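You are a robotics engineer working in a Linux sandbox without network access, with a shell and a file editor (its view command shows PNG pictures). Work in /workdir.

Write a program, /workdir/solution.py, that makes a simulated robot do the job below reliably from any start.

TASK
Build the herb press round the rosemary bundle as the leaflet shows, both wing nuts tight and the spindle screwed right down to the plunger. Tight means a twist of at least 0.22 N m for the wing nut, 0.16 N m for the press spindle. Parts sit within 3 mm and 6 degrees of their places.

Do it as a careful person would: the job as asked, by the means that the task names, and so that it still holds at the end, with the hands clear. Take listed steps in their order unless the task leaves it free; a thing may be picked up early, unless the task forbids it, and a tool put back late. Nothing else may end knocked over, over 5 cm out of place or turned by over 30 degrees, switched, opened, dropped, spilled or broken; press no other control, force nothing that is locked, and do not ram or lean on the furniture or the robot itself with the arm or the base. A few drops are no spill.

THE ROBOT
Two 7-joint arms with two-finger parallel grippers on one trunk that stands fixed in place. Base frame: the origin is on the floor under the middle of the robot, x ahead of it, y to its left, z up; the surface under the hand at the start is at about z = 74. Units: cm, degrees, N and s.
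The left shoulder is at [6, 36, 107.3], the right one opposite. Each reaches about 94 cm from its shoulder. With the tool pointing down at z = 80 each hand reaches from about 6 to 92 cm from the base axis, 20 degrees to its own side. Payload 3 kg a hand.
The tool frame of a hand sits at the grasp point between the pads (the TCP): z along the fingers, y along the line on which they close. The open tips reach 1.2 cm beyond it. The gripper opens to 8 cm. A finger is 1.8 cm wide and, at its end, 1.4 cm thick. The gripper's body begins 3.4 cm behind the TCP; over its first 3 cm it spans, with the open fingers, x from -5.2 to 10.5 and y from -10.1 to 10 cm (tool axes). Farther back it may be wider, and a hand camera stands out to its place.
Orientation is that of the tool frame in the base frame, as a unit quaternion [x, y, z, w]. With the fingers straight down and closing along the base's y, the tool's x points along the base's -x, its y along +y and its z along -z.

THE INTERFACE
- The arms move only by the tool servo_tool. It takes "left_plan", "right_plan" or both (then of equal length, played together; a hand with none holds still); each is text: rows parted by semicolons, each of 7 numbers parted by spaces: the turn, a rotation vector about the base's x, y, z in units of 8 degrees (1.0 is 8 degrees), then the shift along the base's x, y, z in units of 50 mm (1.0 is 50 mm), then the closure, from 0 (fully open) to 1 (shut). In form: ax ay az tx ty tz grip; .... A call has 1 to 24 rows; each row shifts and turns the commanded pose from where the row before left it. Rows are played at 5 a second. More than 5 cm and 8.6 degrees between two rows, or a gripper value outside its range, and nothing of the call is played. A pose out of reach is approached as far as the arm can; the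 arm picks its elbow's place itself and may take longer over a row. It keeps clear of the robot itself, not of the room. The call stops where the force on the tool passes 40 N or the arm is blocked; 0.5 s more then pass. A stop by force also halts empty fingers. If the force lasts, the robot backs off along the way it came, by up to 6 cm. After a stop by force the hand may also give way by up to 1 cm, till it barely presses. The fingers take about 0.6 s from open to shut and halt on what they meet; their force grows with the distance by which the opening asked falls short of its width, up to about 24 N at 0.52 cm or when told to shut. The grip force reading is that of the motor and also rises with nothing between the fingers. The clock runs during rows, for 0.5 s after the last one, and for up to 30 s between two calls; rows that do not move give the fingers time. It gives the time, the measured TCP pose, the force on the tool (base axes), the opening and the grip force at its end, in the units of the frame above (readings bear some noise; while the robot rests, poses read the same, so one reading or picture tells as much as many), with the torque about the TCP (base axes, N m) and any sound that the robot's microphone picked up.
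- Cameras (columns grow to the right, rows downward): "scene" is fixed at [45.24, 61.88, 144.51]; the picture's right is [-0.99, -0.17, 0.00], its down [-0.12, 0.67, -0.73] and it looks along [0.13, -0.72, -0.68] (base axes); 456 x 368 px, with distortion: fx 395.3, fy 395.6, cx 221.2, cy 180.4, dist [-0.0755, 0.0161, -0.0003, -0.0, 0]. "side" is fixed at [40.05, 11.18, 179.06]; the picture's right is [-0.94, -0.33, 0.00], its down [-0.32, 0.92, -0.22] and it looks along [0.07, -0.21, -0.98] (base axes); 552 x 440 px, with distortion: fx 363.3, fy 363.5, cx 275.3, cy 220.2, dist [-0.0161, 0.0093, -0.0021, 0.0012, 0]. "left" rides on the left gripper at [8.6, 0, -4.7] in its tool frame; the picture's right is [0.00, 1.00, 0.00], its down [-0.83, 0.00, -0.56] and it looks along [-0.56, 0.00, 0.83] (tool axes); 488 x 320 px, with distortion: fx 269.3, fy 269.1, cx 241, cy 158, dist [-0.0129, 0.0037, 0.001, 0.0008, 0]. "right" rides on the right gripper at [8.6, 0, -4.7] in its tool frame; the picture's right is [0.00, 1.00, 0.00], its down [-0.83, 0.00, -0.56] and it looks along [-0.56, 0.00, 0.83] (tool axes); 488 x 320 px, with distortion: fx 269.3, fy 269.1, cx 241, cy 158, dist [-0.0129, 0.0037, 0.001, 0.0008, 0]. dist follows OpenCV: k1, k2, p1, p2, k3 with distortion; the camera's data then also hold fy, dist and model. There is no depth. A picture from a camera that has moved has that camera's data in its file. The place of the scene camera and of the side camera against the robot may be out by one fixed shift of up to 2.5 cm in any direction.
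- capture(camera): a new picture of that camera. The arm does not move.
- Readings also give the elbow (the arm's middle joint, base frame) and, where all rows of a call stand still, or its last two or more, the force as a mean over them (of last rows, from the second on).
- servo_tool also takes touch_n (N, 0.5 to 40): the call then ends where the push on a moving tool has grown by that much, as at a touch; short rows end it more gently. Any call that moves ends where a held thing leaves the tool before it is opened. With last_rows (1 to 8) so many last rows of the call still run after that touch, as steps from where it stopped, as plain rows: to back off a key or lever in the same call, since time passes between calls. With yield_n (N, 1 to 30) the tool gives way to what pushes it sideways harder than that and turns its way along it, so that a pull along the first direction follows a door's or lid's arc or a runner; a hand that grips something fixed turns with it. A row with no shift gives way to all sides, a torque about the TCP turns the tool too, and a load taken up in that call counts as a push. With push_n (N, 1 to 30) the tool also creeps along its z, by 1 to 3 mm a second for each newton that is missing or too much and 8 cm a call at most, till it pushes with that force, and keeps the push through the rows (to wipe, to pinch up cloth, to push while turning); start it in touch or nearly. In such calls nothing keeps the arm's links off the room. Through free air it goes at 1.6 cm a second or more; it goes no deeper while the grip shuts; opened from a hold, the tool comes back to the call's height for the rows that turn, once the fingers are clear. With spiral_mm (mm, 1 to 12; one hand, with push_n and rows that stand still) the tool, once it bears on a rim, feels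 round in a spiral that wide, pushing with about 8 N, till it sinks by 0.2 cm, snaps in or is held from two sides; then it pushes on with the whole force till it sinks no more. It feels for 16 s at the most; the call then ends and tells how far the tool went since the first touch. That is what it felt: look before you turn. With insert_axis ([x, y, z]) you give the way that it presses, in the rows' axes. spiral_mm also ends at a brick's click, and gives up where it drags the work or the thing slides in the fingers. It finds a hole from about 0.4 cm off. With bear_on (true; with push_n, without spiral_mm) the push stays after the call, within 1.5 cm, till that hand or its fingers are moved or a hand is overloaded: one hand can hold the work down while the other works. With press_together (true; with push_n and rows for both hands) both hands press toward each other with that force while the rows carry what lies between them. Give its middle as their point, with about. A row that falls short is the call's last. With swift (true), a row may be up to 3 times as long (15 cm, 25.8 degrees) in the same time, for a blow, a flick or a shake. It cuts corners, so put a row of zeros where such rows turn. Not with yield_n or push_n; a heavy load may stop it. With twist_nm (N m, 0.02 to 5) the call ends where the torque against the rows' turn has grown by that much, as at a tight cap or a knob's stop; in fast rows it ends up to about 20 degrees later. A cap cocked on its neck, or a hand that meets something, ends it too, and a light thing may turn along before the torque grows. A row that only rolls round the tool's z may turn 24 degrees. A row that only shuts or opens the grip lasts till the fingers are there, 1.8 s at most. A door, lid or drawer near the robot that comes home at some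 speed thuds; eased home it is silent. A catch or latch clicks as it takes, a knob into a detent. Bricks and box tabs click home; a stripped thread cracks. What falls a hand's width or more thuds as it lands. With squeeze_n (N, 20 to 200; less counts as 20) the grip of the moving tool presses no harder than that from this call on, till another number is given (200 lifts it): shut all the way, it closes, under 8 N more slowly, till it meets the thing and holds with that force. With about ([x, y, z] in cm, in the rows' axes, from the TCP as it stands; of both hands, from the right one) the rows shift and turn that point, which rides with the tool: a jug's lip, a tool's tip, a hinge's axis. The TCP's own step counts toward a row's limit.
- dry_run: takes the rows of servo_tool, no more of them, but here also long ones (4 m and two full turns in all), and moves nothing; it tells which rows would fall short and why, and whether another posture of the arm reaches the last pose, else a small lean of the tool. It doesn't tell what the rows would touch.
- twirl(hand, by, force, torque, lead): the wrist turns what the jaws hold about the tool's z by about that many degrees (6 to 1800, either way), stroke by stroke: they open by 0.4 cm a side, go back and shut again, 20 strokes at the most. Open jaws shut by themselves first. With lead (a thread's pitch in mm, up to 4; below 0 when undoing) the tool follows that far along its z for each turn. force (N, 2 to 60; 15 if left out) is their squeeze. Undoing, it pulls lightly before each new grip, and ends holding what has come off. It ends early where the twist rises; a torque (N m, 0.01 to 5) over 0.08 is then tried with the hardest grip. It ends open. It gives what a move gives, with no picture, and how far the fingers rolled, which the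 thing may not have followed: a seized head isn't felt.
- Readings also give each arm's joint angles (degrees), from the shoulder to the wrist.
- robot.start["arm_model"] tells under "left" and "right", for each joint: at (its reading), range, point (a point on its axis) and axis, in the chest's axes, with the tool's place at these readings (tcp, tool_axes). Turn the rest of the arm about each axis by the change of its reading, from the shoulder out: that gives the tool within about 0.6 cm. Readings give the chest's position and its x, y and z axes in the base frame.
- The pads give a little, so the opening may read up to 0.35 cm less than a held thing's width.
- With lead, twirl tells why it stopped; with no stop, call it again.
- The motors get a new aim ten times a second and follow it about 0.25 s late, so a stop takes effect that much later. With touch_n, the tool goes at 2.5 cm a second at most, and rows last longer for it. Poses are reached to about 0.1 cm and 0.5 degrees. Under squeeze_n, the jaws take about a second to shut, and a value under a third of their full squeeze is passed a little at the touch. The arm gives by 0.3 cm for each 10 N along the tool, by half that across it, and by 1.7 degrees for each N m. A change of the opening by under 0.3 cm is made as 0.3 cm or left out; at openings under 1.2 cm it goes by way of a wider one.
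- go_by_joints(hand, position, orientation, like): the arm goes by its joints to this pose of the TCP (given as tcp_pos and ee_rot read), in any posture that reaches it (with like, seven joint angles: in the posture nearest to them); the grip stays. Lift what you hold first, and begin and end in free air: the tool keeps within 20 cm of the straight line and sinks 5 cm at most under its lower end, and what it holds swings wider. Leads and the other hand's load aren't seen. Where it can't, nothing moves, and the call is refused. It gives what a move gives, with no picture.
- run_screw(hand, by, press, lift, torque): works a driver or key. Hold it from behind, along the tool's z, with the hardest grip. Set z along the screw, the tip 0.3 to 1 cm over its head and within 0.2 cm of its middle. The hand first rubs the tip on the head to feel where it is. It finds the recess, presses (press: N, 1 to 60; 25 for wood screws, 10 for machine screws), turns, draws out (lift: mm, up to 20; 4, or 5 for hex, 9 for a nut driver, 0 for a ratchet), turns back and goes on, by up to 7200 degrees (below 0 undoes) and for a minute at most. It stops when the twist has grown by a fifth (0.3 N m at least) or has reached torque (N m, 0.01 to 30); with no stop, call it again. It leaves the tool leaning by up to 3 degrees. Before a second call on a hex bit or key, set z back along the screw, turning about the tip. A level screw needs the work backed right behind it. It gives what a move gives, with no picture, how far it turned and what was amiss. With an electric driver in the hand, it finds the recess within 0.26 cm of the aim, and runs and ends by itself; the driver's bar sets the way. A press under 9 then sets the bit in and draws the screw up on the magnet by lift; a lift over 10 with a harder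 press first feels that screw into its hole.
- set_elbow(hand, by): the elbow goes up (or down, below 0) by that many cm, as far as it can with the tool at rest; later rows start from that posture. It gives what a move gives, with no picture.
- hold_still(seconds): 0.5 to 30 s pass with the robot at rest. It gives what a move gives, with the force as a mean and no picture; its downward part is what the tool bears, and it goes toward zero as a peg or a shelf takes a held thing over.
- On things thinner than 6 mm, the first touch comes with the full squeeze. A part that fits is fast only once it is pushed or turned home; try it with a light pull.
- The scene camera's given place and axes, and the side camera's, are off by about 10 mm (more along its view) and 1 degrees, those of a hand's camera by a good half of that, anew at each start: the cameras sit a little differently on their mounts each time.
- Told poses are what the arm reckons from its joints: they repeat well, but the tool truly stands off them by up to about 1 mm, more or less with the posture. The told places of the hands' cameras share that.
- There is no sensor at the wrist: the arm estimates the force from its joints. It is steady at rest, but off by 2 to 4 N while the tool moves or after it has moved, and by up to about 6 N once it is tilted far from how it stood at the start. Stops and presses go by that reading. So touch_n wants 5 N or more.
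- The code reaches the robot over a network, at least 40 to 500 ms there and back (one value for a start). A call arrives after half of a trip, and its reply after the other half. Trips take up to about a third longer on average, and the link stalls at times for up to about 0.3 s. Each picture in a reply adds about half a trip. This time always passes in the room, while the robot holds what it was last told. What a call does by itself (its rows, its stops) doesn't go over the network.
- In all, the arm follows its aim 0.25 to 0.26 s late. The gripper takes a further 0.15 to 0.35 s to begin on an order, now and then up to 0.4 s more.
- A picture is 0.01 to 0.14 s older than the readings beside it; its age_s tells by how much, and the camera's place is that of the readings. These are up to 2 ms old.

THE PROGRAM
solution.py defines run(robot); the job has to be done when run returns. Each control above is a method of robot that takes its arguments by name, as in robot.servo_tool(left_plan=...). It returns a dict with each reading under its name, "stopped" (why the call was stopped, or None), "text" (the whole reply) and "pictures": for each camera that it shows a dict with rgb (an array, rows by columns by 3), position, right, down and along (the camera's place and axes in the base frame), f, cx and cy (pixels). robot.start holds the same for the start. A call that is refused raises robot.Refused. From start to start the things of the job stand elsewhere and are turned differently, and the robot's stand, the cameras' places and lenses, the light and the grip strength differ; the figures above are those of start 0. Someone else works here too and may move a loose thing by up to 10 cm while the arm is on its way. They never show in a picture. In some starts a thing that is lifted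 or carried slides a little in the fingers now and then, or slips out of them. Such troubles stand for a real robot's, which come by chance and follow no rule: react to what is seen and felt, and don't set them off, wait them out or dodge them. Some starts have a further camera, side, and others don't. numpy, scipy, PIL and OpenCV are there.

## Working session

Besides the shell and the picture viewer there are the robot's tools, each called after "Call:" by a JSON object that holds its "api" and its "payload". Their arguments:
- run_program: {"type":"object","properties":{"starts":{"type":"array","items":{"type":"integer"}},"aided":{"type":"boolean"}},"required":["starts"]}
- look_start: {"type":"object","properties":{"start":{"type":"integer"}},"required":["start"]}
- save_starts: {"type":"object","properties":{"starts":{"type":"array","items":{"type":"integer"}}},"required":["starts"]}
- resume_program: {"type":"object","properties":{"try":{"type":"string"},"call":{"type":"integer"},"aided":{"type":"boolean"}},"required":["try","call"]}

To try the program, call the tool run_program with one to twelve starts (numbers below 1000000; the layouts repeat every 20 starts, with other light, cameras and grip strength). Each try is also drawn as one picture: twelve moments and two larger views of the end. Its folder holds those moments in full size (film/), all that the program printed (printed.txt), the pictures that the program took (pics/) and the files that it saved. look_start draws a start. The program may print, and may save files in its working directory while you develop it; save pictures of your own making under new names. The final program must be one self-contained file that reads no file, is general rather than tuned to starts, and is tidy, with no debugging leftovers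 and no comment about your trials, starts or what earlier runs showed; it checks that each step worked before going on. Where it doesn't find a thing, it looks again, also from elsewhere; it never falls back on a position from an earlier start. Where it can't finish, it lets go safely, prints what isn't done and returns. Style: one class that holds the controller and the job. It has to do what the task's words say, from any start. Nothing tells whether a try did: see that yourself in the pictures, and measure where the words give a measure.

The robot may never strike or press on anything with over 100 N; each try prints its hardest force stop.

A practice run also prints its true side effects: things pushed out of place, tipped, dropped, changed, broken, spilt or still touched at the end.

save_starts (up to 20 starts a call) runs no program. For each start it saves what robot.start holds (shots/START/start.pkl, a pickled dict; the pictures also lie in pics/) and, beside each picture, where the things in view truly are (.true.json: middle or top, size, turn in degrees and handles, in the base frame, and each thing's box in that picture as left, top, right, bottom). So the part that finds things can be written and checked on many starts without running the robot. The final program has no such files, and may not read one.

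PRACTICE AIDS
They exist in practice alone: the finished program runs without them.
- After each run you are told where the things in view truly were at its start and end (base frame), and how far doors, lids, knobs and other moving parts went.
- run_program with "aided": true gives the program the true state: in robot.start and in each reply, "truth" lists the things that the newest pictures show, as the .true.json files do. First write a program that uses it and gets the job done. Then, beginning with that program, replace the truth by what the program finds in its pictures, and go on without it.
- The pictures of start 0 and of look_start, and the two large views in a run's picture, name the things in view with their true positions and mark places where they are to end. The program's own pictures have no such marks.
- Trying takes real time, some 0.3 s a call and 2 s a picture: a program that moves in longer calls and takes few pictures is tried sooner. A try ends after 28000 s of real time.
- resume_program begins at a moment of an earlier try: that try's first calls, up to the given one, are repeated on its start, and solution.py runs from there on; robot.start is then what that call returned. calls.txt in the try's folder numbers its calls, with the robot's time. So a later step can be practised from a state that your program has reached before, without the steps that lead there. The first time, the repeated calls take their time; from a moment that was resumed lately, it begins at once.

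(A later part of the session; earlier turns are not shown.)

```bash
cd /workdir && cat src/38_plan.py dev/log.py
```

```text
SIDE = {"left": 1, "right": -1}
SHOULDER = {hand: np.array([6, 36 * side, 107.3]) for hand, side in SIDE.items()}
REACH, ROLL = 70.3, 140
HAND_BOXES = np.array([[(-2.1, -10.2, -10.3), (2.1, 10.2, -3.4)], [(-5.2, -1.8, -8.3), (-2.1, 1.8, -4.5)],
                       [(2.1, -1.6, -10.3), (11, 1.6, -4.5)], [(-4.4, -4.4, -16), (4.4, 4.4, -10.3)],
                       [(-6, -6, -27), (6, 6, -16)]])
BOX_CORNERS = grid((0, 0, 0), (1, 1, 1), 1)


def wrist_roll(hand, tool):
    """About how far the last joint stands from the middle of its range, and the yaw that belongs to this reading."""
    lean, yaw = swing_twist(tool)
    azimuth = bearing(tool[:3, 3] - SHOULDER[hand])
    middle = azimuth - 45 * SIDE[hand] - 0.7 * lean @ heading(azimuth)
    return wrap(yaw - middle), middle + wrap(yaw - middle)


def stretch(hand, tool):
    """About how far the wrist is from the shoulder."""
    forearm = unit(heading(bearing(tool[:3, 3] - SHOULDER[hand])) - 0.7 * Z)
    axis = tool[:3, 2]
    return np.linalg.norm(tool[:3, 3] - 20.7 * axis - 8.8 * unit(forearm - axis * (forearm @ axis)) - SHOULDER[hand])


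def leg(hand, start, goal, step=4.5, turn=8.0, count=1):
    """The poses from a start to a goal, in even steps, that keep the wrist's roll within its range."""
    ends = np.array([[*tool[:3, 3], *swing_twist(tool)[0], wrist_roll(hand, tool)[1]] for tool in (start, goal)])
    change = ends[1] - ends[0]
    count = max(count, np.linalg.norm(change[:3]) / step, (np.linalg.norm(change[3:6]) + abs(change[6])) / turn)
    return [pose(v[:3], v[3:6]) @ hand_down((0, 0, 0), v[6]) for v in np.linspace(*ends, int(np.ceil(count)) + 1)[1:]]


def plan_text(poses, closure):
    """The rows that lead from each pose to the next."""
    rows = [[*turn_between(a, b) / 8, *(b[:3, 3] - a[:3, 3]) / 5, closure] for a, b in zip(poses, poses[1:])]
    return ";".join(" ".join(f"{value:.5f}" for value in row) for row in rows)


def camera_pose(eye, target, right=None):
    """The tool's pose with its camera at a point and looking at another."""
    along = unit(np.subtract(target, eye))
    return frame(eye, along, np.cross(Z, along) if right is None else right) @ inverse(CAMERA)


def way_out(tool):
    """The direction in which fingers slide off what they held: upward, or backward if the tool lies flat."""
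    across = tool[:3, 1]
    return unit(Z - across * across[2]) if tool[2, 2] < -0.5 else unit(0.1 * Z - tool[:3, 2])


def gaps(boxes, at, scene):
    """How near boxes at a pose come to each thing of a scene, and last to the ground."""
    corners = apply(at, (boxes[:, :1] + BOX_CORNERS * (boxes[:, 1:] - boxes[:, :1])).reshape(-1, 3))
    near = ((scene.points > corners.min(axis=0) - 3) & (scene.points < corners.max(axis=0) + 3)).all(axis=1)
    beyond = np.abs(apply(inverse(at), scene.points[near])[:, None] - boxes.mean(axis=1)) - (boxes[:, 1] - boxes[:, 0]) / 2
    out = np.full(scene.owners[-1] + 1, 3.0)
    np.minimum.at(out, scene.owners[near], np.linalg.norm(np.maximum(beyond, 0), axis=2).min(axis=1))
    return np.append(out, (corners[:, 2] - ground(corners, scene.floors)).min())


def pose_cost(hand, tool, opening, scene):
    """How awkward a pose is for a hand, and the way out of it; infinite where it is out of reach or touches."""
    roll, reach = wrist_roll(hand, tool)[0], max(stretch(hand, shifted(tool, 7 * k * way_out(tool))) for k in (0, 1))
    if abs(roll) > ROLL or reach > REACH or tool[2, 2] > 0.1:
        return np.inf
    cost = 0.5 * (roll / ROLL) ** 4 + max(reach - 66, 0) ** 2 / 40
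    for boxes, least, ample in ((HAND_BOXES, 0.4, 2.5), (finger_boxes(opening), 0.02, 0.9)):
        gap = gaps(boxes, tool, scene)
        if gap.min() > least:
            gap = np.min([gap] + [gaps(boxes, shifted(tool, out * way_out(tool)), scene) for out in (2, 5)], axis=0)
        if gap.min() <= least:
            return np.inf
        cost += ample * (np.maximum(1 - gap[:-1] / ample, 0) ** 2).sum()
    return cost


def grips(at, opening, widths, leans, yaws=range(0, 360, 15), cost=0.0, nudge=np.eye(4), low=False):
    """Ways to take a part: the tool at a point of it, leaning about the line of closing, at any of the yaws about its axis."""
    return [Record(tool=pose(at, Y * lean) @ hand_down((0, 0, 0)) @ nudge, opening=opening, widths=widths, yaws=yaws,
                   lean=lean, cost=cost + abs(lean) / 50, low=low) for lean in leans]


def grip_frame(part):
    """The part's pose; if it lies, it is rolled about its axis till its y axis is level."""
    axis = part.pose[:3, 2]
    return part.pose if axis[2] > 0.7 else frame(part.pose[:3, 3], axis, Z)


def grip_pose(part, grip, yaw, floors):
    """The tool's pose for a grip; for a low grip the fingertips are brought down to the ground."""
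    tool = grip_frame(part) @ pose(turn=Z * yaw) @ grip.tool
    if grip.low:
        tips = apply(tool, [(x, y * (grip.opening / 2 + 1.42), 1.2) for x in (-0.9, 0.9) for y in (-1, 1)])
        tool = shifted(tool, Z * min(0.03 - (tips[:, 2] - ground(tips, floors)).min(), 1.1))
    return tool


BOTH_WAYS = (0, 180)
SLIGHT = (0, 12, -12, 24, -24)
STEEP = (40, -40, 55, -55, 70, -70, 90, -90)
GRIPS = {
    "base": [grip for flip in BOTH_WAYS for grip in
             grips((0, 5.5, 2.87), 2.0, (0.4, 1.0), SLIGHT, [*range(-30, 31, 15), *range(150, 211, 15)], nudge=pose(turn=Z * flip))],
    "pan": [grip for flip in BOTH_WAYS for grip in grips((0, 4.95, 2.6), 2.6, (0.12, 0.8), SLIGHT, nudge=pose(turn=Z * flip))],
    "disc": grips((0, 0, 2.2), 7.8, (5.5, 6.2), SLIGHT[:3]) + grips((0, 0, 2.6), 7.8, (5.5, 6.2), SLIGHT[1:], cost=0.3),
    "tube": grips((0, 0, 5.4), 7.6, (4.5, 5.2), SLIGHT) + grips((0, 0, 4.6), 7.6, (4.5, 5.2), STEEP),
    "bundle": grips((0, 0, 4.6), 6.8, (3.5, 4.3), SLIGHT) + grips((0, 0, 3.9), 6.8, (3.5, 4.3), STEEP),
    "plunger": grips((0, 0, 3.1), 4.8, (1.4, 2.0), SLIGHT) + grips((0, 0, 2.7), 4.0, (1.4, 2.0), STEEP),
    "sleeve": grips((0, 0, 10.6), 4.6, (1.5, 2.1), SLIGHT) + grips((0, 0, 8), 4.6, (1.5, 2.1), (90, -90), low=True),
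    "crossbar": grips((0, 0, 1.4), 6.0, (2.9, 3.4), SLIGHT[:3], BOTH_WAYS)
    + grips((0, 0, 1.8), 4.4, (2.9, 3.4), SLIGHT[:3], BOTH_WAYS, cost=1),
    "nut": grips((0, 0, 1.55), 4.0, (1.3, 1.85), (0,), BOTH_WAYS)
    + grips((0, 0, 1.5), 5.6, (1.3, 4.2), (90, -90), BOTH_WAYS, low=True)
    + [grip for skew in (0, -20, 20, -40, 40) for aside in (0, -0.5, 0.5) for grip in
       grips((0, 0, 1.2), 5.4, (1.0, 4.2), (90, -90, 123, -123), BOTH_WAYS, 1 + abs(skew) / 40 + abs(aside),
             pose(X * aside, Z * skew), low=True)],
    "spindle": grips((0, 0, 7.6), 6.6, (3.7, 4.7), (0,), range(0, 360, 60))
    + [grip for height in (4.6, 3.6, 2.6) for opening in (3.6, 2.2) for back in (0, 0.5) for grip in
       grips((0, 0, height), opening, (0.7, 1.25), (75, -75, 90, -90), BOTH_WAYS,
             (4.6 - height) / 4 + (3.6 - opening) / 5 + back, pose(-Z * back))],
}


def place(mate, at, entry=0.0, drop=0.0, opening=None, yaws=range(0, 360, 15), snug=True, stance=np.eye(4), thread=None):
    """A place on another part. The first touch may come `entry` above it, and the part is let go `drop` above it."""
    return Record(mate=mate, offset=pose(at), entry=entry, drop=drop, opening=opening, yaws=yaws, snug=snug, stance=stance,
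                  thread=thread)


def goal_pose(target, yaw=0.0, above=0.0):
    return target.mate.pose @ target.offset @ pose(Z * above, Z * yaw) @ target.stance


NUT_THREAD = Record(pitch=0.14, depth=0.8, flats=180, opening=5.2, torque=0.22)
SPINDLE_THREAD = Record(pitch=0.5, depth=2.5, flats=60, opening=5.8, torque=0.16)
PARKED = {hand: hand_down([45, 48 * side, 104]) for hand, side in SIDE.items()}
WORK_AREA = ((38, -62), (92, 58))
SURVEY = [((44, 26, 112), (64, 28), None), ((58, 50, 108), (66, 28), None), ((72, 44, 113), (74, 36), -Y),
          ((76, 22, 113), (74, 16), -Y), ((66, 22, 104), (68, -2), None), ((44, 16, 108), (64, 0), None),
          ((56, 8, 108), (70, 30), None)]
SURVEY_ORDER = {"left": (0, 1, 2, 3, 4, 5, 6), "right": (6, 5, 4, 1, 2, 3, 0)}


import pickle, time, traceback, functools
LOG = Record(f=None, depth=0, views=[], truth={}, t0=time.time(), tag='')
TRUE = {'base':'press base','pan':'drip pan','disc':'drain disc','tube':'sieve tube','bundle':'rosemary bundle','plunger':'red plunger','crossbar':'wooden crossbar','sleeve':'black sleeve','nut':'wing nut','spindle':'press spindle'}
def P(*a):
    LOG.f.write('  '*LOG.depth+' '.join(str(x) for x in a)+'\n'); LOG.f.flush()
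def r2(v,n=2): return '['+' '.join(f'{x:.{n}f}' for x in np.ravel(v))+']'
def err(part):
    l=LOG.truth.get(TRUE.get(part.kind),[])
    s=f'{part.kind} {r2(centre(part))} tilt {angle_between(part.pose[:3,2],Z):.1f} sc {part.score:.2f}'
    if not l: return s
    t=min(l,key=lambda t:np.linalg.norm(centre(part)-t['centre']))
    return s+f" ERR {r2(centre(part)-t['centre'])} ttilt {t['tilt']} yaw {bearing(part.pose[:,0]):.0f}/{t['yaw']:.0f}"
def tl(h,T):
    l,y=swing_twist(T); return f'{h[0]} {r2(T[:3,3],1)} lean {np.linalg.norm(l):.0f} roll {wrist_roll(h,T)[0]:.0f} str {stretch(h,T):.0f}'
def brief(x):
    if isinstance(x,Record):
        if hasattr(x,'kind'): return err(x)
        if hasattr(x,'grip') and hasattr(x,'tool'): return f'way({tl(x.hand,x.tool)} glean {x.grip.lean} at {r2(x.grip.tool[:3,3],1)} cost {x.cost:.1f})'
        if hasattr(x,'mate'): return f'on {x.mate.kind} {r2(x.offset[:3,3],1)}'
        if hasattr(x,'image'): return f'view{x.no}'
        return '.'
    if isinstance(x,np.ndarray): return r2(x[:3,3]) if x.shape==(4,4) else r2(x)
    if isinstance(x,list): return f'list{len(x)}'
    if isinstance(x,(float,np.floating)): return f'{x:.2f}'
    if isinstance(x,tuple): return ''
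    return str(x)
def wrap_method(name,enter=True):
    f=getattr(HerbPress,name)
    @functools.wraps(f)
    def g(self,*a,**k):
        if enter: P(f'> {name}',*[brief(x) for x in a],f't={self.now["time_s"]} n={LOG.n}')
        LOG.depth+=1
        try: r=f(self,*a,**k)
        finally: LOG.depth-=1
        extra=''
        if name in('confirm','find','let_go','screw_down') and hasattr(a[0],'kind'): extra=err(a[0])
        if name=='measure_load': extra=err(self.load.part)+f' held {r2(self.load.held[:3,3])} ax {r2(self.load.held[:3,2])} x {r2(self.load.held[:3,0])} {LOG.rates[-1:]+[max(LOG.rates)]}'
        if name=='confirm': extra+=f' rate {LOG.rates[-1]}'
        if name=='follow_press': extra=err(self.part('base'))+f' fit {LOG.fit:.2f}'
        if name=='first_look': extra=''.join('\n    '+err(p) for p in self.parts)
        if name in('confirm','measure_load'): LOG.rates=[]
        P(f'< {name}' if enter else f'- {name} '+' '.join(brief(x) for x in a[:2]),'=',brief(r),extra)
        return r
    setattr(HerbPress,name,g)
for n in 'first_look find look_closer look_round survey grasp put insert let_go set_down install screw_down bring_base_near'.split(): wrap_method(n)
for n in 'confirm follow_press measure_load plan lower stroke wanted_shift'.split(): wrap_method(n,False)
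LOG.rates=[]; LOG.n=0; LOG.fit=0
_rate,_fit,_call,_snap,_reach=rate,fit_pose,HerbPress.call,HerbPress.snap,HerbPress.in_reach
def rate(*a,**k):
    r=_rate(*a,**k); LOG.rates.append(round(float(r),2)); return r
def fit_pose(*a,**k):
    LOG.fit=_fit(*a,**k); return LOG.fit
def note(r):
    if r.get('truth'):
        T={}
        for t in r['truth']: T.setdefault(t['name'],[]).append(t)
        LOG.truth.update(T)
def call(self,control,**k):
    r=_call(self,control,**k); LOG.n+=1; note(r)
    if control=='servo_tool':
        h='left' if 'left_plan' in k else 'right'; n=self.now
        extra=[l for l in n['text'].split('\n') if l and not re.match(r'(time_s|left_|right_|chest|truth|\w+ joints allow|\w+ hand: (played|all))',l)]
        opts={a:b for a,b in k.items() if 'plan' not in a}; rows=k[h+'_plan'].count(';')+1
        if opts or r['stopped'] or rows==1 or any('heard' in l or 'reach' in l for l in extra):
            P(f". {LOG.n} {h[0]}{rows} {opts or ''} p={n[h+'_tcp_pos']} F={n[h+'_ft_force']} M={n[h+'_moment'][2]} w={n[h+'_gripper_width']} g={n[h+'_finger_force']} q7={n[h+'_joint angles'][6]}",'STOP' if r['stopped'] else '',' | '.join(extra).replace("the commanded pose now lies on the row's line, as far along as the tool got",'')[:330])
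    return r
def snap(self,hand):
    v=_snap(self,hand); v.no=len(LOG.views)
    LOG.views.append(dict(pic={k:(cv2.imencode('.png',x)[1] if k=='rgb' else x) for k,x in self.now['pictures'][hand].items()},hand=hand,width=self.width(hand),truth=self.now.get('truth'),n=LOG.n,t=self.now['time_s'],
        parts=[(p.kind,p.pose.copy(),p.mate is not None) for p in self.parts],held=self.load and (self.load.part.kind,self.load.held.copy())))
    return v
def in_reach(self,hand,*tools):
    r=_reach(self,hand,*tools); LOG.n+=1
    if not r: P('  unreachable',tl(hand,tools[-1]))
    return r
HerbPress.call,HerbPress.snap,HerbPress.in_reach=call,snap,in_reach
_init=HerbPress.__init__
def init(self,robot): _init(self,robot); LOG.press=self
HerbPress.__init__=init
_run=run
def run(robot):
    LOG.f=open('out.txt','w'); note(robot.start)
    try: _run(robot)
    except Exception: P(traceback.format_exc()); print('CRASH',traceback.format_exc()[-300:])
    finally:
        s=LOG.press; P('end',s.now['time_s'],'real',round(time.time()-LOG.t0),s.done)
        print('t',s.now['time_s'],'real',round(time.time()-LOG.t0))
        pickle.dump(dict(views=LOG.views,bias=s.bias,mounts=s.mounts,white=s.white,leaflet=s.leaflet,parts=[(p.kind,p.pose,p.mate is not None) for p in s.parts]),open('log.pkl','wb'))
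```

```bash
cd /workdir && head -c 29000 src/40_press.py
```

```text
class HerbPress:
    """Finds the parts with the hand cameras and builds the press with both arms."""

    def __init__(self, robot):
        self.robot, self.now = robot, robot.start
        self.aim = {hand: self.measured(hand) for hand in HANDS}
        self.closure = {hand: 0.0 for hand in HANDS}
        self.bias, self.mounts, self.white = {}, {}, {}
        self.parts, self.leaflet = [], np.zeros((0, 3))
        self.load, self.working = None, None
        self.done = []

    # Moving

    def call(self, control, **arguments):
        reply = getattr(self.robot, control)(**arguments)
        self.now = {**self.now, **reply}
        return reply

    def measured(self, hand):
        return pose(self.now[f"{hand}_tcp_pos"], Rotation.from_quat(self.now[f"{hand}_ee_rot"]).as_matrix())

    def width(self, hand):
        return self.now[f"{hand}_gripper_width"]

    def play(self, paths, **options):
        """Leads each hand along its poses; tells whether all got to their ends."""
        paths = {hand: [self.aim[hand], *path] for hand, path in paths.items()}
        arrived = True
        for first in range(0, max(map(len, paths.values())) - 1, 24):
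            plans = {f"{hand}_plan": plan_text(path[first:first + 25], self.closure[hand]) for hand, path in paths.items()}
            if self.call("servo_tool", **plans, **options)["stopped"]:
                arrived = False
                break
        for hand, path in paths.items():
            seen = self.measured(hand)
            arrived = arrived and np.linalg.norm(seen[:3, 3] - path[-1][:3, 3]) < 0.5
            arrived = arrived and np.linalg.norm(turn_between(seen, path[-1])) < 3
            self.aim[hand] = path[-1] if arrived else seen
        return arrived

    def move(self, hand, goal, step=4.5, **options):
        return self.play({hand: leg(hand, self.aim[hand], goal, step)}, **options)

    def back_off(self, hand, by=7.0):
        start = self.aim[hand]
        near, far = (shifted(start, out * way_out(start)) for out in (min(by, 3), by))
        return self.play({hand: leg(hand, start, near, 1.0) + leg(hand, near, far, 2.5)})

    def set_jaws(self, hand, opening, **options):
        self.closure[hand] = 1 - opening / 8
        self.call("servo_tool", **{f"{hand}_plan": plan_text([self.aim[hand]] * 2, self.closure[hand])}, **options)

    def room(self, hand, tool, scene):
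        """How far the hand at a pose, with its load, stays from everything."""
        shapes = [(np.vstack([HAND_BOXES, finger_boxes(8 * (1 - self.closure[hand]))]), tool)]
        if self.load and self.load.hand == hand:
            shapes.append((self.load.part.boxes, tool @ self.load.held))
        return min(gaps(boxes, at, scene).min() for boxes, at in shapes)

    def travel(self, hand, goal):
        """Goes up, across and down to a pose, no higher than it takes to clear everything."""
        start, scene = self.aim[hand], self.scene()
        lowest = max(start[2, 3], goal[2, 3])
        for height in np.arange(lowest, max(lowest, 108) + 1, 2.0):
            up, over = (shifted(tool, Z * (height - tool[2, 3])) for tool in (start, goal))
            if all(self.room(hand, tool, scene) > 2.4 for tool in leg(hand, up, over, 2.5, 12)):
                break
        path = leg(hand, start, up, 3) + leg(hand, up, over) + leg(hand, over, goal, 2.5)
        return self.play({hand: path}) or (not self.now["stopped"] and self.move(hand, goal))

    def take_turn(self, hand):
        """Lets one hand work while the other waits at its side of the table."""
        for other in HANDS:
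            if other != hand and self.working in (other, None):
                self.travel(other, PARKED[other])
        self.working = hand

    def in_reach(self, hand, *tools):
        """Asks the robot whether the hand can go through the poses."""
        path = [self.aim[hand]]
        for tool in tools:
            path += leg(hand, path[-1], tool, 25, 50)
        reply = self.robot.dry_run(**{f"{hand}_plan": plan_text(path[:25], self.closure[hand])})
        return "fall short" not in reply["text"]

    # Seeing

    def part(self, kind):
        return next(part for part in self.parts if part.kind == kind)

    def others(self, *parts):
        return [other for other in self.parts if all(other is not part for part in parts)]

    def floors(self):
        return [part for part in self.parts if part.kind in FLOORS]

    def scene(self, *left_out):
        """Points on all that a hand may not touch."""
        parts = self.others(*left_out, self.load and self.load.part)
        clouds = [apply(part.pose, part.cloud) for part in parts] + [self.leaflet]
        return Record(points=np.vstack(clouds), owners=np.repeat(np.arange(len(clouds)), [len(cloud) for cloud in clouds]),
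                      floors=[part for part in parts if part.kind in FLOORS])

    def snap(self, hand):
        return make_view(self.call("capture", camera=hand)["pictures"][hand], hand, self.width(hand))

    def correct(self, view):
        view.tool = shifted(view.tool, -self.bias[view.hand])
        view.eye = view.tool @ self.mounts[view.hand]
        describe(view, self.white[view.hand])
        return view

    def look(self, hand):
        view = self.correct(self.snap(hand))
        self.aim[hand] = view.tool
        return view

    def survey(self, take):
        """Pictures of the whole work area from many sides, by both hands at once."""
        self.closure, self.working = dict.fromkeys(HANDS, 0.0), None
        for hand in HANDS:
            self.move(hand, shifted(self.aim[hand], Z * max(100 - self.aim[hand][2, 3], 0)))
        stops = [{hand: hand_down([50, 30 * SIDE[hand], 106]) for hand in HANDS}]
        for numbers in zip(*SURVEY_ORDER.values()):
            stops.append({})
            for hand, (eye, target, right) in zip(HANDS, (SURVEY[k] for k in numbers)):
                mirror = np.array([1, SIDE[hand], 1])
                stops[-1][hand] = camera_pose(eye * mirror, [*target, TABLE] * mirror, right)
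        views = []
        for stop in stops:
            count = max(len(leg(hand, self.aim[hand], stop[hand])) for hand in HANDS)
            self.play({hand: leg(hand, self.aim[hand], stop[hand], count=count) for hand in HANDS})
            views += [take(hand) for hand in HANDS]
        return views

    def first_look(self):
        """Calibrates the hand cameras and finds all parts."""
        offsets = {hand: [] for hand in HANDS}

        def take(hand):
            view = self.snap(hand)
            offsets[hand].append(view.tool[:3, 3] - self.measured(hand)[:3, 3])
            return view

        views, clouds = self.survey(take), []
        for hand in HANDS:
            own = [view for view in views if view.hand == hand]
            self.bias[hand] = np.mean(offsets[hand], axis=0)
            self.mounts[hand], cloud = calibrate(own)
            self.white[hand] = table_white(own)
            clouds.append(cloud - self.bias[hand])
        views = [self.correct(view) for view in views]
        areas = {"base": ((46, -24), (88, 24)), "left board": ((44, 4), (86, 50)), "right board": ((44, -54), (86, -8))}
        for kind, area in areas.items():
            self.parts.append(search(kind, views, area, self.parts, tries=3 if kind == "base" else 2)[0])
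        fit_mounts(self.parts, views, self.mounts)
        self.leaflet = find_leaflet(np.vstack(clouds), centre(self.part("base"))[0] + 14)
        for board, kinds in (("left board", ("pan", "disc", "bundle", "plunger", "tube")),
                             ("right board", ("sleeve", "sleeve", "crossbar", "spindle", "nut", "nut"))):
            middle = centre(self.part(board))[:2]
            for kind in kinds:
                self.parts.append(search(kind, views, (middle - 18, middle + 18), self.parts)[0])
        fit_mounts([part for part in self.parts if part.score > 0.6], views, self.mounts)
        for part in self.parts:
            self.set_upright(part, TABLE if part.kind in FLOORS else None)

    def set_upright(self, part, height=None):
        """Takes a part that stands nearly upright to stand quite so, at a height if that is known, and fits it anew."""
        if angle_between(part.pose[:3, 2], Z) < 4.5:
            foot = centre(part) - Z * part.middle[2]
            foot[2] = foot[2] if height is None else height
            part.pose = shifted(frame(foot, Z, part.pose[:3, 0]), -part.pose[:3, :2] @ part.middle[:2])
            slack = (0.3, 0.3, 0.3 if height is None else 1e-3, 1e-3, 1e-3, 3)
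            fit_pose(part, part.views, slack, self.others(part), reaches=(1.5, 1, 1))

    def look_round(self, point, distance):
        """Pictures of a point from three sides."""
        hand = min(HANDS, key=lambda h: np.linalg.norm(point - SHOULDER[h]) - 12 * (h == self.working))
        self.take_turn(hand)
        self.closure[hand] = 0.0
        azimuth, scene, views = bearing(point - SHOULDER[hand]), self.scene(), []
        for side in (-60, 0, 60):
            options = []
            for further, rise, aside in grid((0, 0, 0), (2, 2, 2), 1).astype(int):
                slope, way = np.radians((52, 40, 64)[rise]), heading(azimuth + side + (0, -20, 20)[aside])
                tool = camera_pose(point + (distance + 6 * further) * (Z * np.sin(slope) - way * np.cos(slope)), point)
                options.append((pose_cost(hand, tool, 8, scene) + further + 0.2 * (rise + aside), tool))
            cost, tool = min(options, key=lambda option: option[0])
            if np.isfinite(cost) and self.travel(hand, tool):
                views.append(self.look(hand))
        return views

    def look_closer(self, part, others):
        """A copy of the part at the pose that suits close pictures of its place best."""
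        middle = centre(part)
        views = self.look_round(middle, 14 + 2.2 * part.radius)
        self.follow_press(views)
        points = self.scene(part).points
        top = points[np.linalg.norm(points[:, :2] - middle[:2], axis=1) < 2.5, 2].max(initial=TABLE)
        span, step = (2.4, 0.6) if part.radius > 2.6 else (1.5, 0.5)
        spots = grid([*(middle[:2] - span), TABLE], [*(middle[:2] + span), min(top, middle[2] + 2) + 0.6], step)
        choices = [(turn, spots - Z * ((part.cloud - part.middle) @ turn[2]).min()) for turn in STANCES[part.kind].all]
        return changed(best_fit(part, choices, views, others), views=views)

    def find(self, part):
        """Finds a part whose place is in doubt: from close by, then in the surroundings, then on the whole table."""
        others, middle = self.others(part), np.array([*centre(part)[:2], TABLE + 2])
        best = self.look_closer(part, others)
        for wide in (False, True, True):
            if best.score > 0.6 or (wide and best.score > LIKELY):
                break
            views = self.survey(self.look) if wide else self.look_round(middle, 36)
            area = WORK_AREA if wide else (middle[:2] - 14, middle[:2] + 14)
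            for guess in search(part.kind, views, area, others)[:4]:
                if best.score <= 0.6 and guess.score > 0.3:
                    best = max(best, self.look_closer(guess, others), key=lambda trial: trial.score)
        if best.score <= LIKELY:
            raise RuntimeError(f"the {part.kind} can't be found")
        part.pose, part.views, part.score = best.pose, best.views, 1.0
        self.set_upright(part, TABLE if part.kind in FLOORS else None)

    def confirm(self, part, view, slack=(0.3, 0.3, 0.2, 3, 3, 5), height=None):
        """Fits a part to a new view and its earlier ones; tells whether the new view shows it."""
        trial, others = changed(part, views=[view] + part.views[:3]), self.others(part)
        fit_pose(trial, trial.views, slack, others)
        if rate(changed(trial), [view], np.multiply(slack, 0.2), others, reaches=(1.5, 1)) < LIKELY:
            return False
        part.pose, part.views = trial.pose, trial.views
        self.set_upright(part, height)
        return True

    def follow_press(self, views, moved=False):
        """Follows the base, and with it all that is mounted, in new views."""
        members = [self.part("base")] + [part for part in self.parts if part.mate]
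        press, others = joined(members), self.others(*members)
        if sum(len(visible_edges(view, press, others)[0]) for view in views) < 80:
            return
        if moved or fit_pose(press, views, (0.1, 0.1, 1e-3, 1e-3, 1e-3, 0.6), others) < 0.3:
            spots = centre(press) + grid((-10, -10, 0), (10, 10, 0), 0.5)
            choices = [(turn @ press.pose[:3, :3], spots) for turn in spun(3, 3, rolls=range(-24, 25, 3))]
            press = best_fit(press, choices, views, others, (1, 1, 1e-3, 1e-3, 1e-3, 5))
            if press.score < LIKELY:
                return
        change = press.pose @ inverse(members[0].pose)
        for part in members:
            if np.linalg.norm(apply(change, centre(part)) - centre(part)) > 0.15:
                part.views = list(views)
            part.pose = change @ part.pose

    def measure_load(self, view, anyhow=False):
        """Finds how the part sits in the fingers, where it may have slid or swung; tells whether it is seen there."""
        part, tool = self.load.part, view.tool
        part.pose = tool @ self.load.held
        slack = (0.25, 0.05, 0.25, 1.5, 4, 1.5) if not anyhow else (0.3, 0.15, 0.3, 10, 10, 10)
        best = changed(part)
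        if rate(best, [view], slack, axes=tool, others=()) < SURE:
            swings = [pose(turn=[0, y, z]) for y in range(-48, 49, 8) for z in ((0, -20, 20, -40, 40) if anyhow else (0,))]
            rolls = [pose(turn=Z * roll) for roll in (range(0, 180, 20) if anyhow else (0,))]
            slides = grid((-1.5, 0, -0.9), (1.5, 0, 1.5), 0.3) @ tool[:3, :3].T
            poses = [tool @ swing @ self.load.held @ roll for swing in swings for roll in rolls]
            other = best_fit(part, [(at[:3, :3], apply(at, part.middle) + slides) for at in poses], [view], (), slack, axes=tool)
            best = other if other.score > best.score + 0.08 else best
        if best.score > 0.3:
            part.pose, self.load.held = best.pose, inverse(tool) @ best.pose
        return best.score > 0.3

    # Planning

    def pickups(self, part):
        """The ways to take a part, the best of each grip and hand first."""
        scene, floors, options = self.scene(), self.floors(), []
        for hand in HANDS:
            across = max(-SIDE[hand] * centre(part)[1] - 8, 0) / 4 + 0.3 * (hand != self.working)
            for grip in GRIPS[part.kind]:
                tools = [(yaw, grip_pose(part, grip, yaw, floors)) for yaw in grip.yaws]
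                ways = [Record(hand=hand, grip=grip, yaw=yaw, tool=tool,
                               cost=grip.cost + across + pose_cost(hand, tool, grip.opening, scene)) for yaw, tool in tools]
                options += [way for way in ways if np.isfinite(way.cost)]
        return sorted(options, key=lambda way: way.cost)

    def placements(self, hand, held, opening, target, scene):
        """The ways to bring a part, so held, to a place, the best first."""
        options, turning = [], target.thread is NUT_THREAD
        for yaw in target.yaws:
            tool = goal_pose(target, yaw, target.drop) @ inverse(held)
            roll, unwound = wrist_roll(hand, tool)
            if not turning or (roll > 40 and tool[2, 2] < -0.96):
                cost = pose_cost(hand, tool, target.opening or opening, scene)
                cost += abs(unwound - wrist_roll(hand, self.aim[hand])[1]) / 400
                if np.isfinite(cost) and stretch(hand, shifted(tool, Z * (target.entry + 1.5))) < REACH:
                    options.append(Record(cost=cost, yaw=yaw, tool=tool))
        return sorted(options, key=lambda way: way.cost)

    def plan(self, part, pickups, target):
        """The best pickup from which the part can go on to the place, or None."""
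        scene, onward = self.scene(part), {}
        for way in pickups:
            key = (way.hand, id(way.grip))
            if key not in onward:
                held = inverse(way.tool) @ part.pose
                onward[key] = self.placements(way.hand, held, way.grip.opening, target, scene) if target else [Record(cost=0)]
        ways = [(way, onward[way.hand, id(way.grip)]) for way in pickups if onward[way.hand, id(way.grip)]]
        for way, ends in sorted(ways, key=lambda pair: pair[0].cost + pair[1][0].cost)[:10]:
            if self.in_reach(way.hand, shifted(way.tool, 7 * way_out(way.tool)), way.tool):
                if not target or any(self.in_reach(way.hand, shifted(end.tool, 5 * Z), end.tool) for end in ends[:3]):
                    return way
        return None

    def stopovers(self, part):
        """Places where a part can be stood upright, to be taken anew from above."""
        if part.kind == "nut":
            return [place(self.part("crossbar"), (x, 0, 1.4), snug=False) for x in (-3.9, 3.9)]
        if part.kind == "spindle":
            return [place(self.part("right board"), (8, 3, 3.0), entry=1.3)]
        return self.clear_spots(part, np.eye(4)) if part.kind != "sleeve" else []

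    def clear_spots(self, part, stance):
        """Places on the boards with room round them."""
        points, spots = self.scene(part).points, []
        points = points[points[:, 2] > TABLE + BOARD + 0.2]
        for board in (self.part("left board"), self.part("right board")):
            for at in grid((-9, -10, BOARD), (9, 10, BOARD), 3):
                spot = apply(board.pose, at)
                free = np.linalg.norm(points[:, :2] - spot[:2], axis=1).min() - part.radius
                if free > 1.5 and (np.abs(at[:2]) + part.radius / 2 < (12, 14)).all():
                    spots.append((np.linalg.norm(spot - centre(part)) / 5 - min(free, 6), place(board, at, snug=False, stance=stance)))
        return [spot for _, spot in sorted(spots, key=lambda pair: pair[0])[:2]]

    # Handling

    def grasp(self, part, way):
        """Looks at a part once more, goes down round it and closes the fingers; tells whether they hold it."""
        hand, grip, expected = way.hand, way.grip, centre(part)
        self.take_turn(hand)
        self.closure[hand] = 1 - grip.opening / 8
        if not self.travel(hand, shifted(way.tool, 7 * way_out(way.tool))):
            return False
        if not self.confirm(part, self.look(hand)):
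            part.score = 0
            return False
        if np.linalg.norm(centre(part) - expected) > 0.5:
            return False
        tool = grip_pose(part, grip, way.yaw, self.floors())
        self.move(hand, shifted(tool, 4.5 * way_out(tool)))
        self.move(hand, tool, 0.5, touch_n=9)
        if np.linalg.norm(self.aim[hand][:3, 3] - tool[:3, 3]) < 0.35:
            self.set_jaws(hand, 0, squeeze_n=20 if part.kind == "bundle" else 200)
            if grip.widths[0] < self.width(hand) < grip.widths[1]:
                self.load = Record(part=part, hand=hand, grip=grip, held=inverse(tool) @ part.pose)
                return True
            self.set_jaws(hand, grip.opening)
        self.back_off(hand)
        part.score = 0
        return False

    def holding(self):
        """Tells whether the load is still in the fingers; if it isn't, its place is in doubt."""
        if self.load and self.width(self.load.hand) < self.load.grip.widths[0]:
            self.load.part.pose, self.load.part.score = self.aim[self.load.hand] @ self.load.held, 0
            self.load = None
        return self.load is not None

    def pick(self, part, way):
        if not self.grasp(part, way):
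            return False
        self.back_off(way.hand, 6)
        if self.holding():
            self.measure_load(self.look(way.hand), anyhow=part.kind == "nut" and way.grip.low)
        return self.holding()

    def lower(self, hand, bottom, entry):
        """Goes straight down to just below a height, slowly where a touch may come; returns what is left of the way."""
        start, heights = self.aim[hand], [self.aim[hand][2, 3]]
        while heights[-1] > bottom - 0.15:
            wary = min(abs(heights[-1] - entry), abs(heights[-1] - bottom)) < 0.8
            heights.append(max(heights[-1] - (0.15 if wary else 0.5), bottom - 0.15))
        if not self.play({hand: [shifted(start, Z * (z - start[2, 3])) for z in heights[1:]]}, touch_n=6):
            self.aim[hand] = shifted(start, Z * (self.aim[hand][2, 3] - start[2, 3]))
        return self.measured(hand)[2, 3] - bottom

    def insert(self, hand, tool, target):
        """Lowers the load into its place, feeling for the opening where it meets a rim."""
        bottom, entry = tool[2, 3], tool[2, 3] - target.drop + target.entry
        allowed = 0.25 if target.snug else 0.6
        for feel in (False, False, True):
            if feel and target.snug:
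                self.call("servo_tool", **{f"{hand}_plan": plan_text([tool] * 4, 1)}, push_n=6, spiral_mm=4, insert_axis=[0, 0, -1])
                self.aim[hand] = self.measured(hand)
            if self.aim[hand][2, 3] - bottom < allowed or self.lower(hand, bottom, entry) < allowed:
                return self.holding()
            if not self.holding():
                break
        return False

    def put(self, target):
        """Brings the load to a place and lowers it there; tells whether it arrived. The fingers stay shut."""
        hand, part = self.load.hand, self.load.part
        for _ in range(4):
            ways = self.placements(hand, self.load.held, self.load.grip.opening, target, self.scene())
            way = next((way for way in ways[:6] if self.in_reach(hand, shifted(way.tool, 5 * Z), way.tool)), None)
            if not way:
                return False
            arrived = self.travel(hand, shifted(way.tool, Z * (target.entry - target.drop + 1.5)))
            if not self.holding():
                return False
            view = self.look(hand)
            self.measure_load(view, anyhow=part.kind == "nut" and self.load.grip.low)
            self.follow_press([view])
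            if target.mate.mate:
                self.confirm(target.mate, view, (0.06, 0.06, 1e-3, 1e-3, 1e-3, 0.3), target.mate.pose[2, 3])
            tool = goal_pose(target, way.yaw, target.drop) @ inverse(self.load.held)
            if arrived and np.linalg.norm(tool[:3, 3] - way.tool[:3, 3]) < 1 and np.linalg.norm(turn_between(tool, way.tool)) < 8:
                self.move(hand, shifted(tool, Z * (target.entry - target.drop + 0.9)), 0.6)
                if self.insert(hand, tool, target):
                    part.pose, part.views = goal_pose(target, way.yaw), []
                    return True
                if not self.holding():
                    return False
                self.move(hand, shifted(self.aim[hand], Z * (tool[2, 3] + target.entry + 1.5 - self.aim[hand][2, 3])), 1.0)
        return False

    def let_go(self, target):
        """Opens the fingers, draws back and looks whether the part has stayed."""
        hand, part = self.load.hand, self.load.part
        self.set_jaws(hand, target.opening or self.load.grip.opening)
        self.load = None
        self.back_off(hand)
        self.closure[hand] = 0.0
        self.set_jaws(hand, 8)
        view = self.look(hand)
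        self.follow_press([view])
        part.score = 1.0 if self.confirm(part, view, (0.15, 0.15, 0.15, 3, 3, 8)) else 0.0

    def set_down(self):
        """Puts the load on a clear spot: upright if that can be done, else as it hangs."""
        part = self.load.part
        turn = (self.aim[self.load.hand] @ self.load.held)[:3, :3]
        hanging = pose([*(-turn @ part.middle)[:2], -(part.cloud @ turn[2]).min()], turn)
        for target in self.stopovers(part) + self.clear_spots(part, hanging):
            if self.holding() and self.put(target):
                self.let_go(target)
        if self.holding():
            raise RuntimeError(f"there is no place to put the {part.kind} down")

    def is_at(self, part, target):
        """Tells whether a part sits in its place; on a thread it may have gone down some way."""
        goal = goal_pose(target)
        above = part.pose[2, 3] - goal[2, 3]
        return (np.linalg.norm(centre(part)[:2] - apply(goal, part.middle)[:2]) < 0.3 and angle_between(part.pose[:3, 2], Z) < 5
                and -0.4 - (target.thread.depth if target.thread else 0) < above < 0.3
                and min(abs(wrap(bearing(part.pose[:, 0]) - bearing(goal[:, 0]) - yaw)) for yaw in target.yaws) < 8)

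    def carry(self, part, target):
        """Takes a part to its place, or to a stopover where it can't go there at once."""
        pickups = self.pickups(part)
        for goal in [target, *self.stopovers(part), None]:
            way = self.plan(part, pickups, goal)
            if way:
                break
        else:
            raise RuntimeError(f"no hand can get at the {part.kind}")
        if not self.pick(part, way):
            return
        if goal and self.put(goal):
            if goal.thread is not NUT_THREAD:
                self.let_go(goal)
        elif self.holding():
            self.set_down()

    def install(self, part, target):
        """Works on a part until it sits in its place, and is tight if it has a thread."""
        for _ in range(10):
            if part.score < SURE:
                self.find(part)
            if not self.is_at(part, target):
                self.carry(part, target)
            elif not target.thread or self.screw_down(part, target):
                part.mate = target.mate
                self.set_upright(part, None if target.thread else goal_pose(target)[2, 3])
                return
        raise RuntimeError(f"the {part.kind} won't go into its place")

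    def stroke(self, hand, thread, fast):
        """Turns clockwise as far as the wrist goes, or until the twist rises; returns the angle turned."""
        start = self.aim[hand]
        room = wrist_roll(hand, start)[0] + ROLL - 5
        count = max(int(np.ceil(room / (20 if fast else 8))), 1)
        axis = self.load.part.pose[:3, 3]

        def turned_by(angle):
            return shifted(turned(start, -Z * angle, axis), -Z * (0.04 + thread.pitch * angle / 360))

        self.play({hand: [turned_by(room * (k + 1) / count) for k in range(count)]}, twist_nm=0.55 if fast else 0.4)
        angle = wrist_roll(hand, start)[0] - wrist_roll(hand, self.aim[hand])[0]
        self.aim[hand] = turned_by(angle)
        return angle

    def screw_down(self, part, target):
        """Screws a part down, stroke by stroke, until it is seated and holds well over the twist asked."""
        thread, seated = target.thread, goal_pose(target)[2, 3] - target.thread.depth
        if not self.load:
            way = self.plan(part, [way for way in self.pickups(part) if way.grip.lean == 0], None)
            if not way or not self.grasp(part, way):
                return False
        hand, height = self.load.hand, self.load.grip.tool[2, 3]
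        for count in range(int(4 * thread.depth / thread.pitch) + 12):
            left = part.pose[2, 3] - seated
            angle = self.stroke(hand, thread, fast=count > 0 and left > 0.7 * thread.pitch + 0.1 + 0.1 * thread.depth)
            part.pose = shifted(turned(part.pose, -Z * angle, part.pose[:3, 3]), -Z * min(thread.pitch * angle / 360, max(left, 0)))
            if not self.holding():
                break
            held = self.now[f"{hand}_moment"][2]
            self.set_jaws(hand, thread.opening)
            tight = abs(held - self.now[f"{hand}_moment"][2]) > thread.torque + 0.14
            if tight or count % 4 == 0:
                view, part.views = self.look(hand), []
                self.follow_press([view])
                if not self.confirm(part, view, (0.08, 0.08, 0.08, 1.5, 1.5, 15)) or not self.is_at(part, target):
                    break
            if tight and part.pose[2, 3] - seated < 0.3:
                self.load = None
                self.back_off(hand)
                return True
            roll, yaw = wrist_roll(hand, self.aim[hand])
            back = 0 if roll > 25 - ROLL else (ROLL - roll) // thread.flats * thread.flats
            level = hand_down(part.pose[:3, 3] + Z * height, yaw)
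            self.play({hand: [level] + [turned(level, Z * angle, level[:3, 3]) for angle in np.linspace(0, back, int(back / 23) + 2)[1:]]})
            self.set_jaws(hand, 0)
        self.set_jaws(hand, thread.opening)
        self.load, part.score = None, 0
        self.back_off(hand)
        return False

    def wanted_shift(self):
        """The shortest free slide of the base after which the left hand reaches its middle and the right one both rods."""
        base = self.part("base")
        spots = [("left", base.pose[:3, 3])] + [("right", apply(base.pose, X * x)) for x in (-ROD_SPREAD, ROD_SPREAD)]
        scene, outline = self.scene(base), apply(base.pose, base.solids[0].points)
        fr
```

```bash
cd /workdir && tail -c +28700 src/40_press.py; cat build.py; ls runs | tail -5
```

```text
hand reaches its middle and the right one both rods."""
        base = self.part("base")
        spots = [("left", base.pose[:3, 3])] + [("right", apply(base.pose, X * x)) for x in (-ROD_SPREAD, ROD_SPREAD)]
        scene, outline = self.scene(base), apply(base.pose, base.solids[0].points)
        front = min(apply(board.pose, board.cloud)[:, 0].min() for board in self.others(base) if board.kind in FLOORS)

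        def drawback(shift):
            excess = max(np.linalg.norm((spot + shift - SHOULDER[hand])[:2]) for hand, spot in spots) - 77
            return 4 * max(excess, 0) + np.linalg.norm(shift)

        nearest = gaps(base.boxes[:1], base.pose, scene)[:-1]
        for shift in sorted(grid((-20, -10, 0), (0, 10, 0), 1), key=drawback):
            path = [shifted(base.pose, shift * share) for share in np.linspace(0, 1, 6)[1:]]
            if outline[:, 0].min() + shift[0] > front or shift[0] == 0:
                if all((gaps(base.boxes[:1], at, scene)[:-1] >= np.minimum(nearest - 0.01, 1.0)).all() for at in path):
                    return shift
        return np.zeros(3)

    def bring_base_near(self):
        """Slides the base, pinched by its ring, to where both hands can work on it."""
        base = self.part("base")
        for _ in range(4):
            if base.score < LIKELY:
                self.find(base)
            shift, scene = self.wanted_shift(), self.scene(base)
            if np.linalg.norm(shift) < 1.5:
                return
            shift = shift + unit(shift)
            ways = [way for way in self.pickups(base)
                    if all(np.isfinite(pose_cost(way.hand, shifted(way.tool, shift * share), 2, scene)) for share in (0.33, 0.66, 1))]
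            way = self.plan(base, ways, None)
            if way and self.grasp(base, way):
                hand, start = way.hand, self.aim[way.hand]
                self.play({hand: [shifted(start, Z * 0.1)] + leg(hand, shifted(start, Z * 0.1), shifted(start, shift + Z * 0.1), 0.8)})
                base.pose, self.load = shifted(base.pose, (self.aim[hand] - start)[:3, 3] * [1, 1, 0]), None
                self.set_jaws(hand, 2)
                self.back_off(hand)
                self.follow_press(self.look_round(base.pose[:3, 3] + 4 * Z, 30), moved=True)

    # The job

    def steps(self):
        """The leaflet's steps: a name, the kind of part and its place."""
        base, part = self.part("base"), self.part
        yield "drip pan", "pan", place(base, (0, 0, 1.6), entry=0.5)
        yield "drain disc", "disc", place(part("pan"), (0, 0, 0.4), entry=2.8, opening=6.5)
        yield "sieve tube", "tube", place(part("disc"), (0, 0, 1.2), entry=0.9, opening=6.6)
        yield "rosemary bundle", "bundle", place(part("tube"), (0, 0, 0), entry=6, drop=2.9)
        yield "plunger", "plunger", place(part("tube"), (0, 0, 5), entry=1)
        for x in (-ROD_SPREAD, ROD_SPREAD):
            yield "sleeve", "sleeve", place(base, (x, 0, 1.6), entry=13.4, drop=0.5)
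        yield "crossbar", "crossbar", place(base, (0, 0, 12.6), entry=2.4, yaws=BOTH_WAYS)
        for x in (-ROD_SPREAD, ROD_SPREAD):
            yield "wing nut", "nut", place(base, (x, 0, 14.8), entry=0.2, thread=NUT_THREAD)
        yield "spindle", "spindle", place(part("crossbar"), (0, 0, 1.6), entry=0.2, thread=SPINDLE_THREAD)

    def build(self):
        self.first_look()
        self.bring_base_near()
        for name, kind, target in self.steps():
            loose = [part for part in self.parts if part.kind == kind and not part.mate]
            self.install(max(loose, key=lambda part: part.score), target)
            self.done.append(name)

    def finish(self):
        """Lets go of any load and takes both hands away."""
        if self.holding():
            try:
                self.set_down()
            except RuntimeError:
                hand = self.load.hand
                self.lower(hand, TABLE + 1.3, TABLE + 1.3)
                self.set_jaws(hand, self.load.grip.opening)
                self.load = None
                self.back_off(hand)
        for hand in HANDS:
            self.travel(hand, PARKED[hand])


def run(robot):
    press = HerbPress(robot)
    try:
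        press.build()
        print("The press is built, with both wing nuts and the spindle tight.")
    except (RuntimeError, robot.Refused) as trouble:
        print(f"Not done: {trouble}. In place so far: {', '.join(press.done) or 'nothing'}.")
    press.finish()
import sys,glob
parts=sys.argv[1:]
out=''
for p in parts:
    for f in sorted(glob.glob(p)): out+=open(f).read()
open('solution.py','w').write(out)
compile(out,'solution.py','exec')
015_start35
015_start36
015_start38
015_start39
015_start43
```

```bash
cd /workdir && python build.py 'src/*.py' dev/log.py
```

```text
(no output)
```

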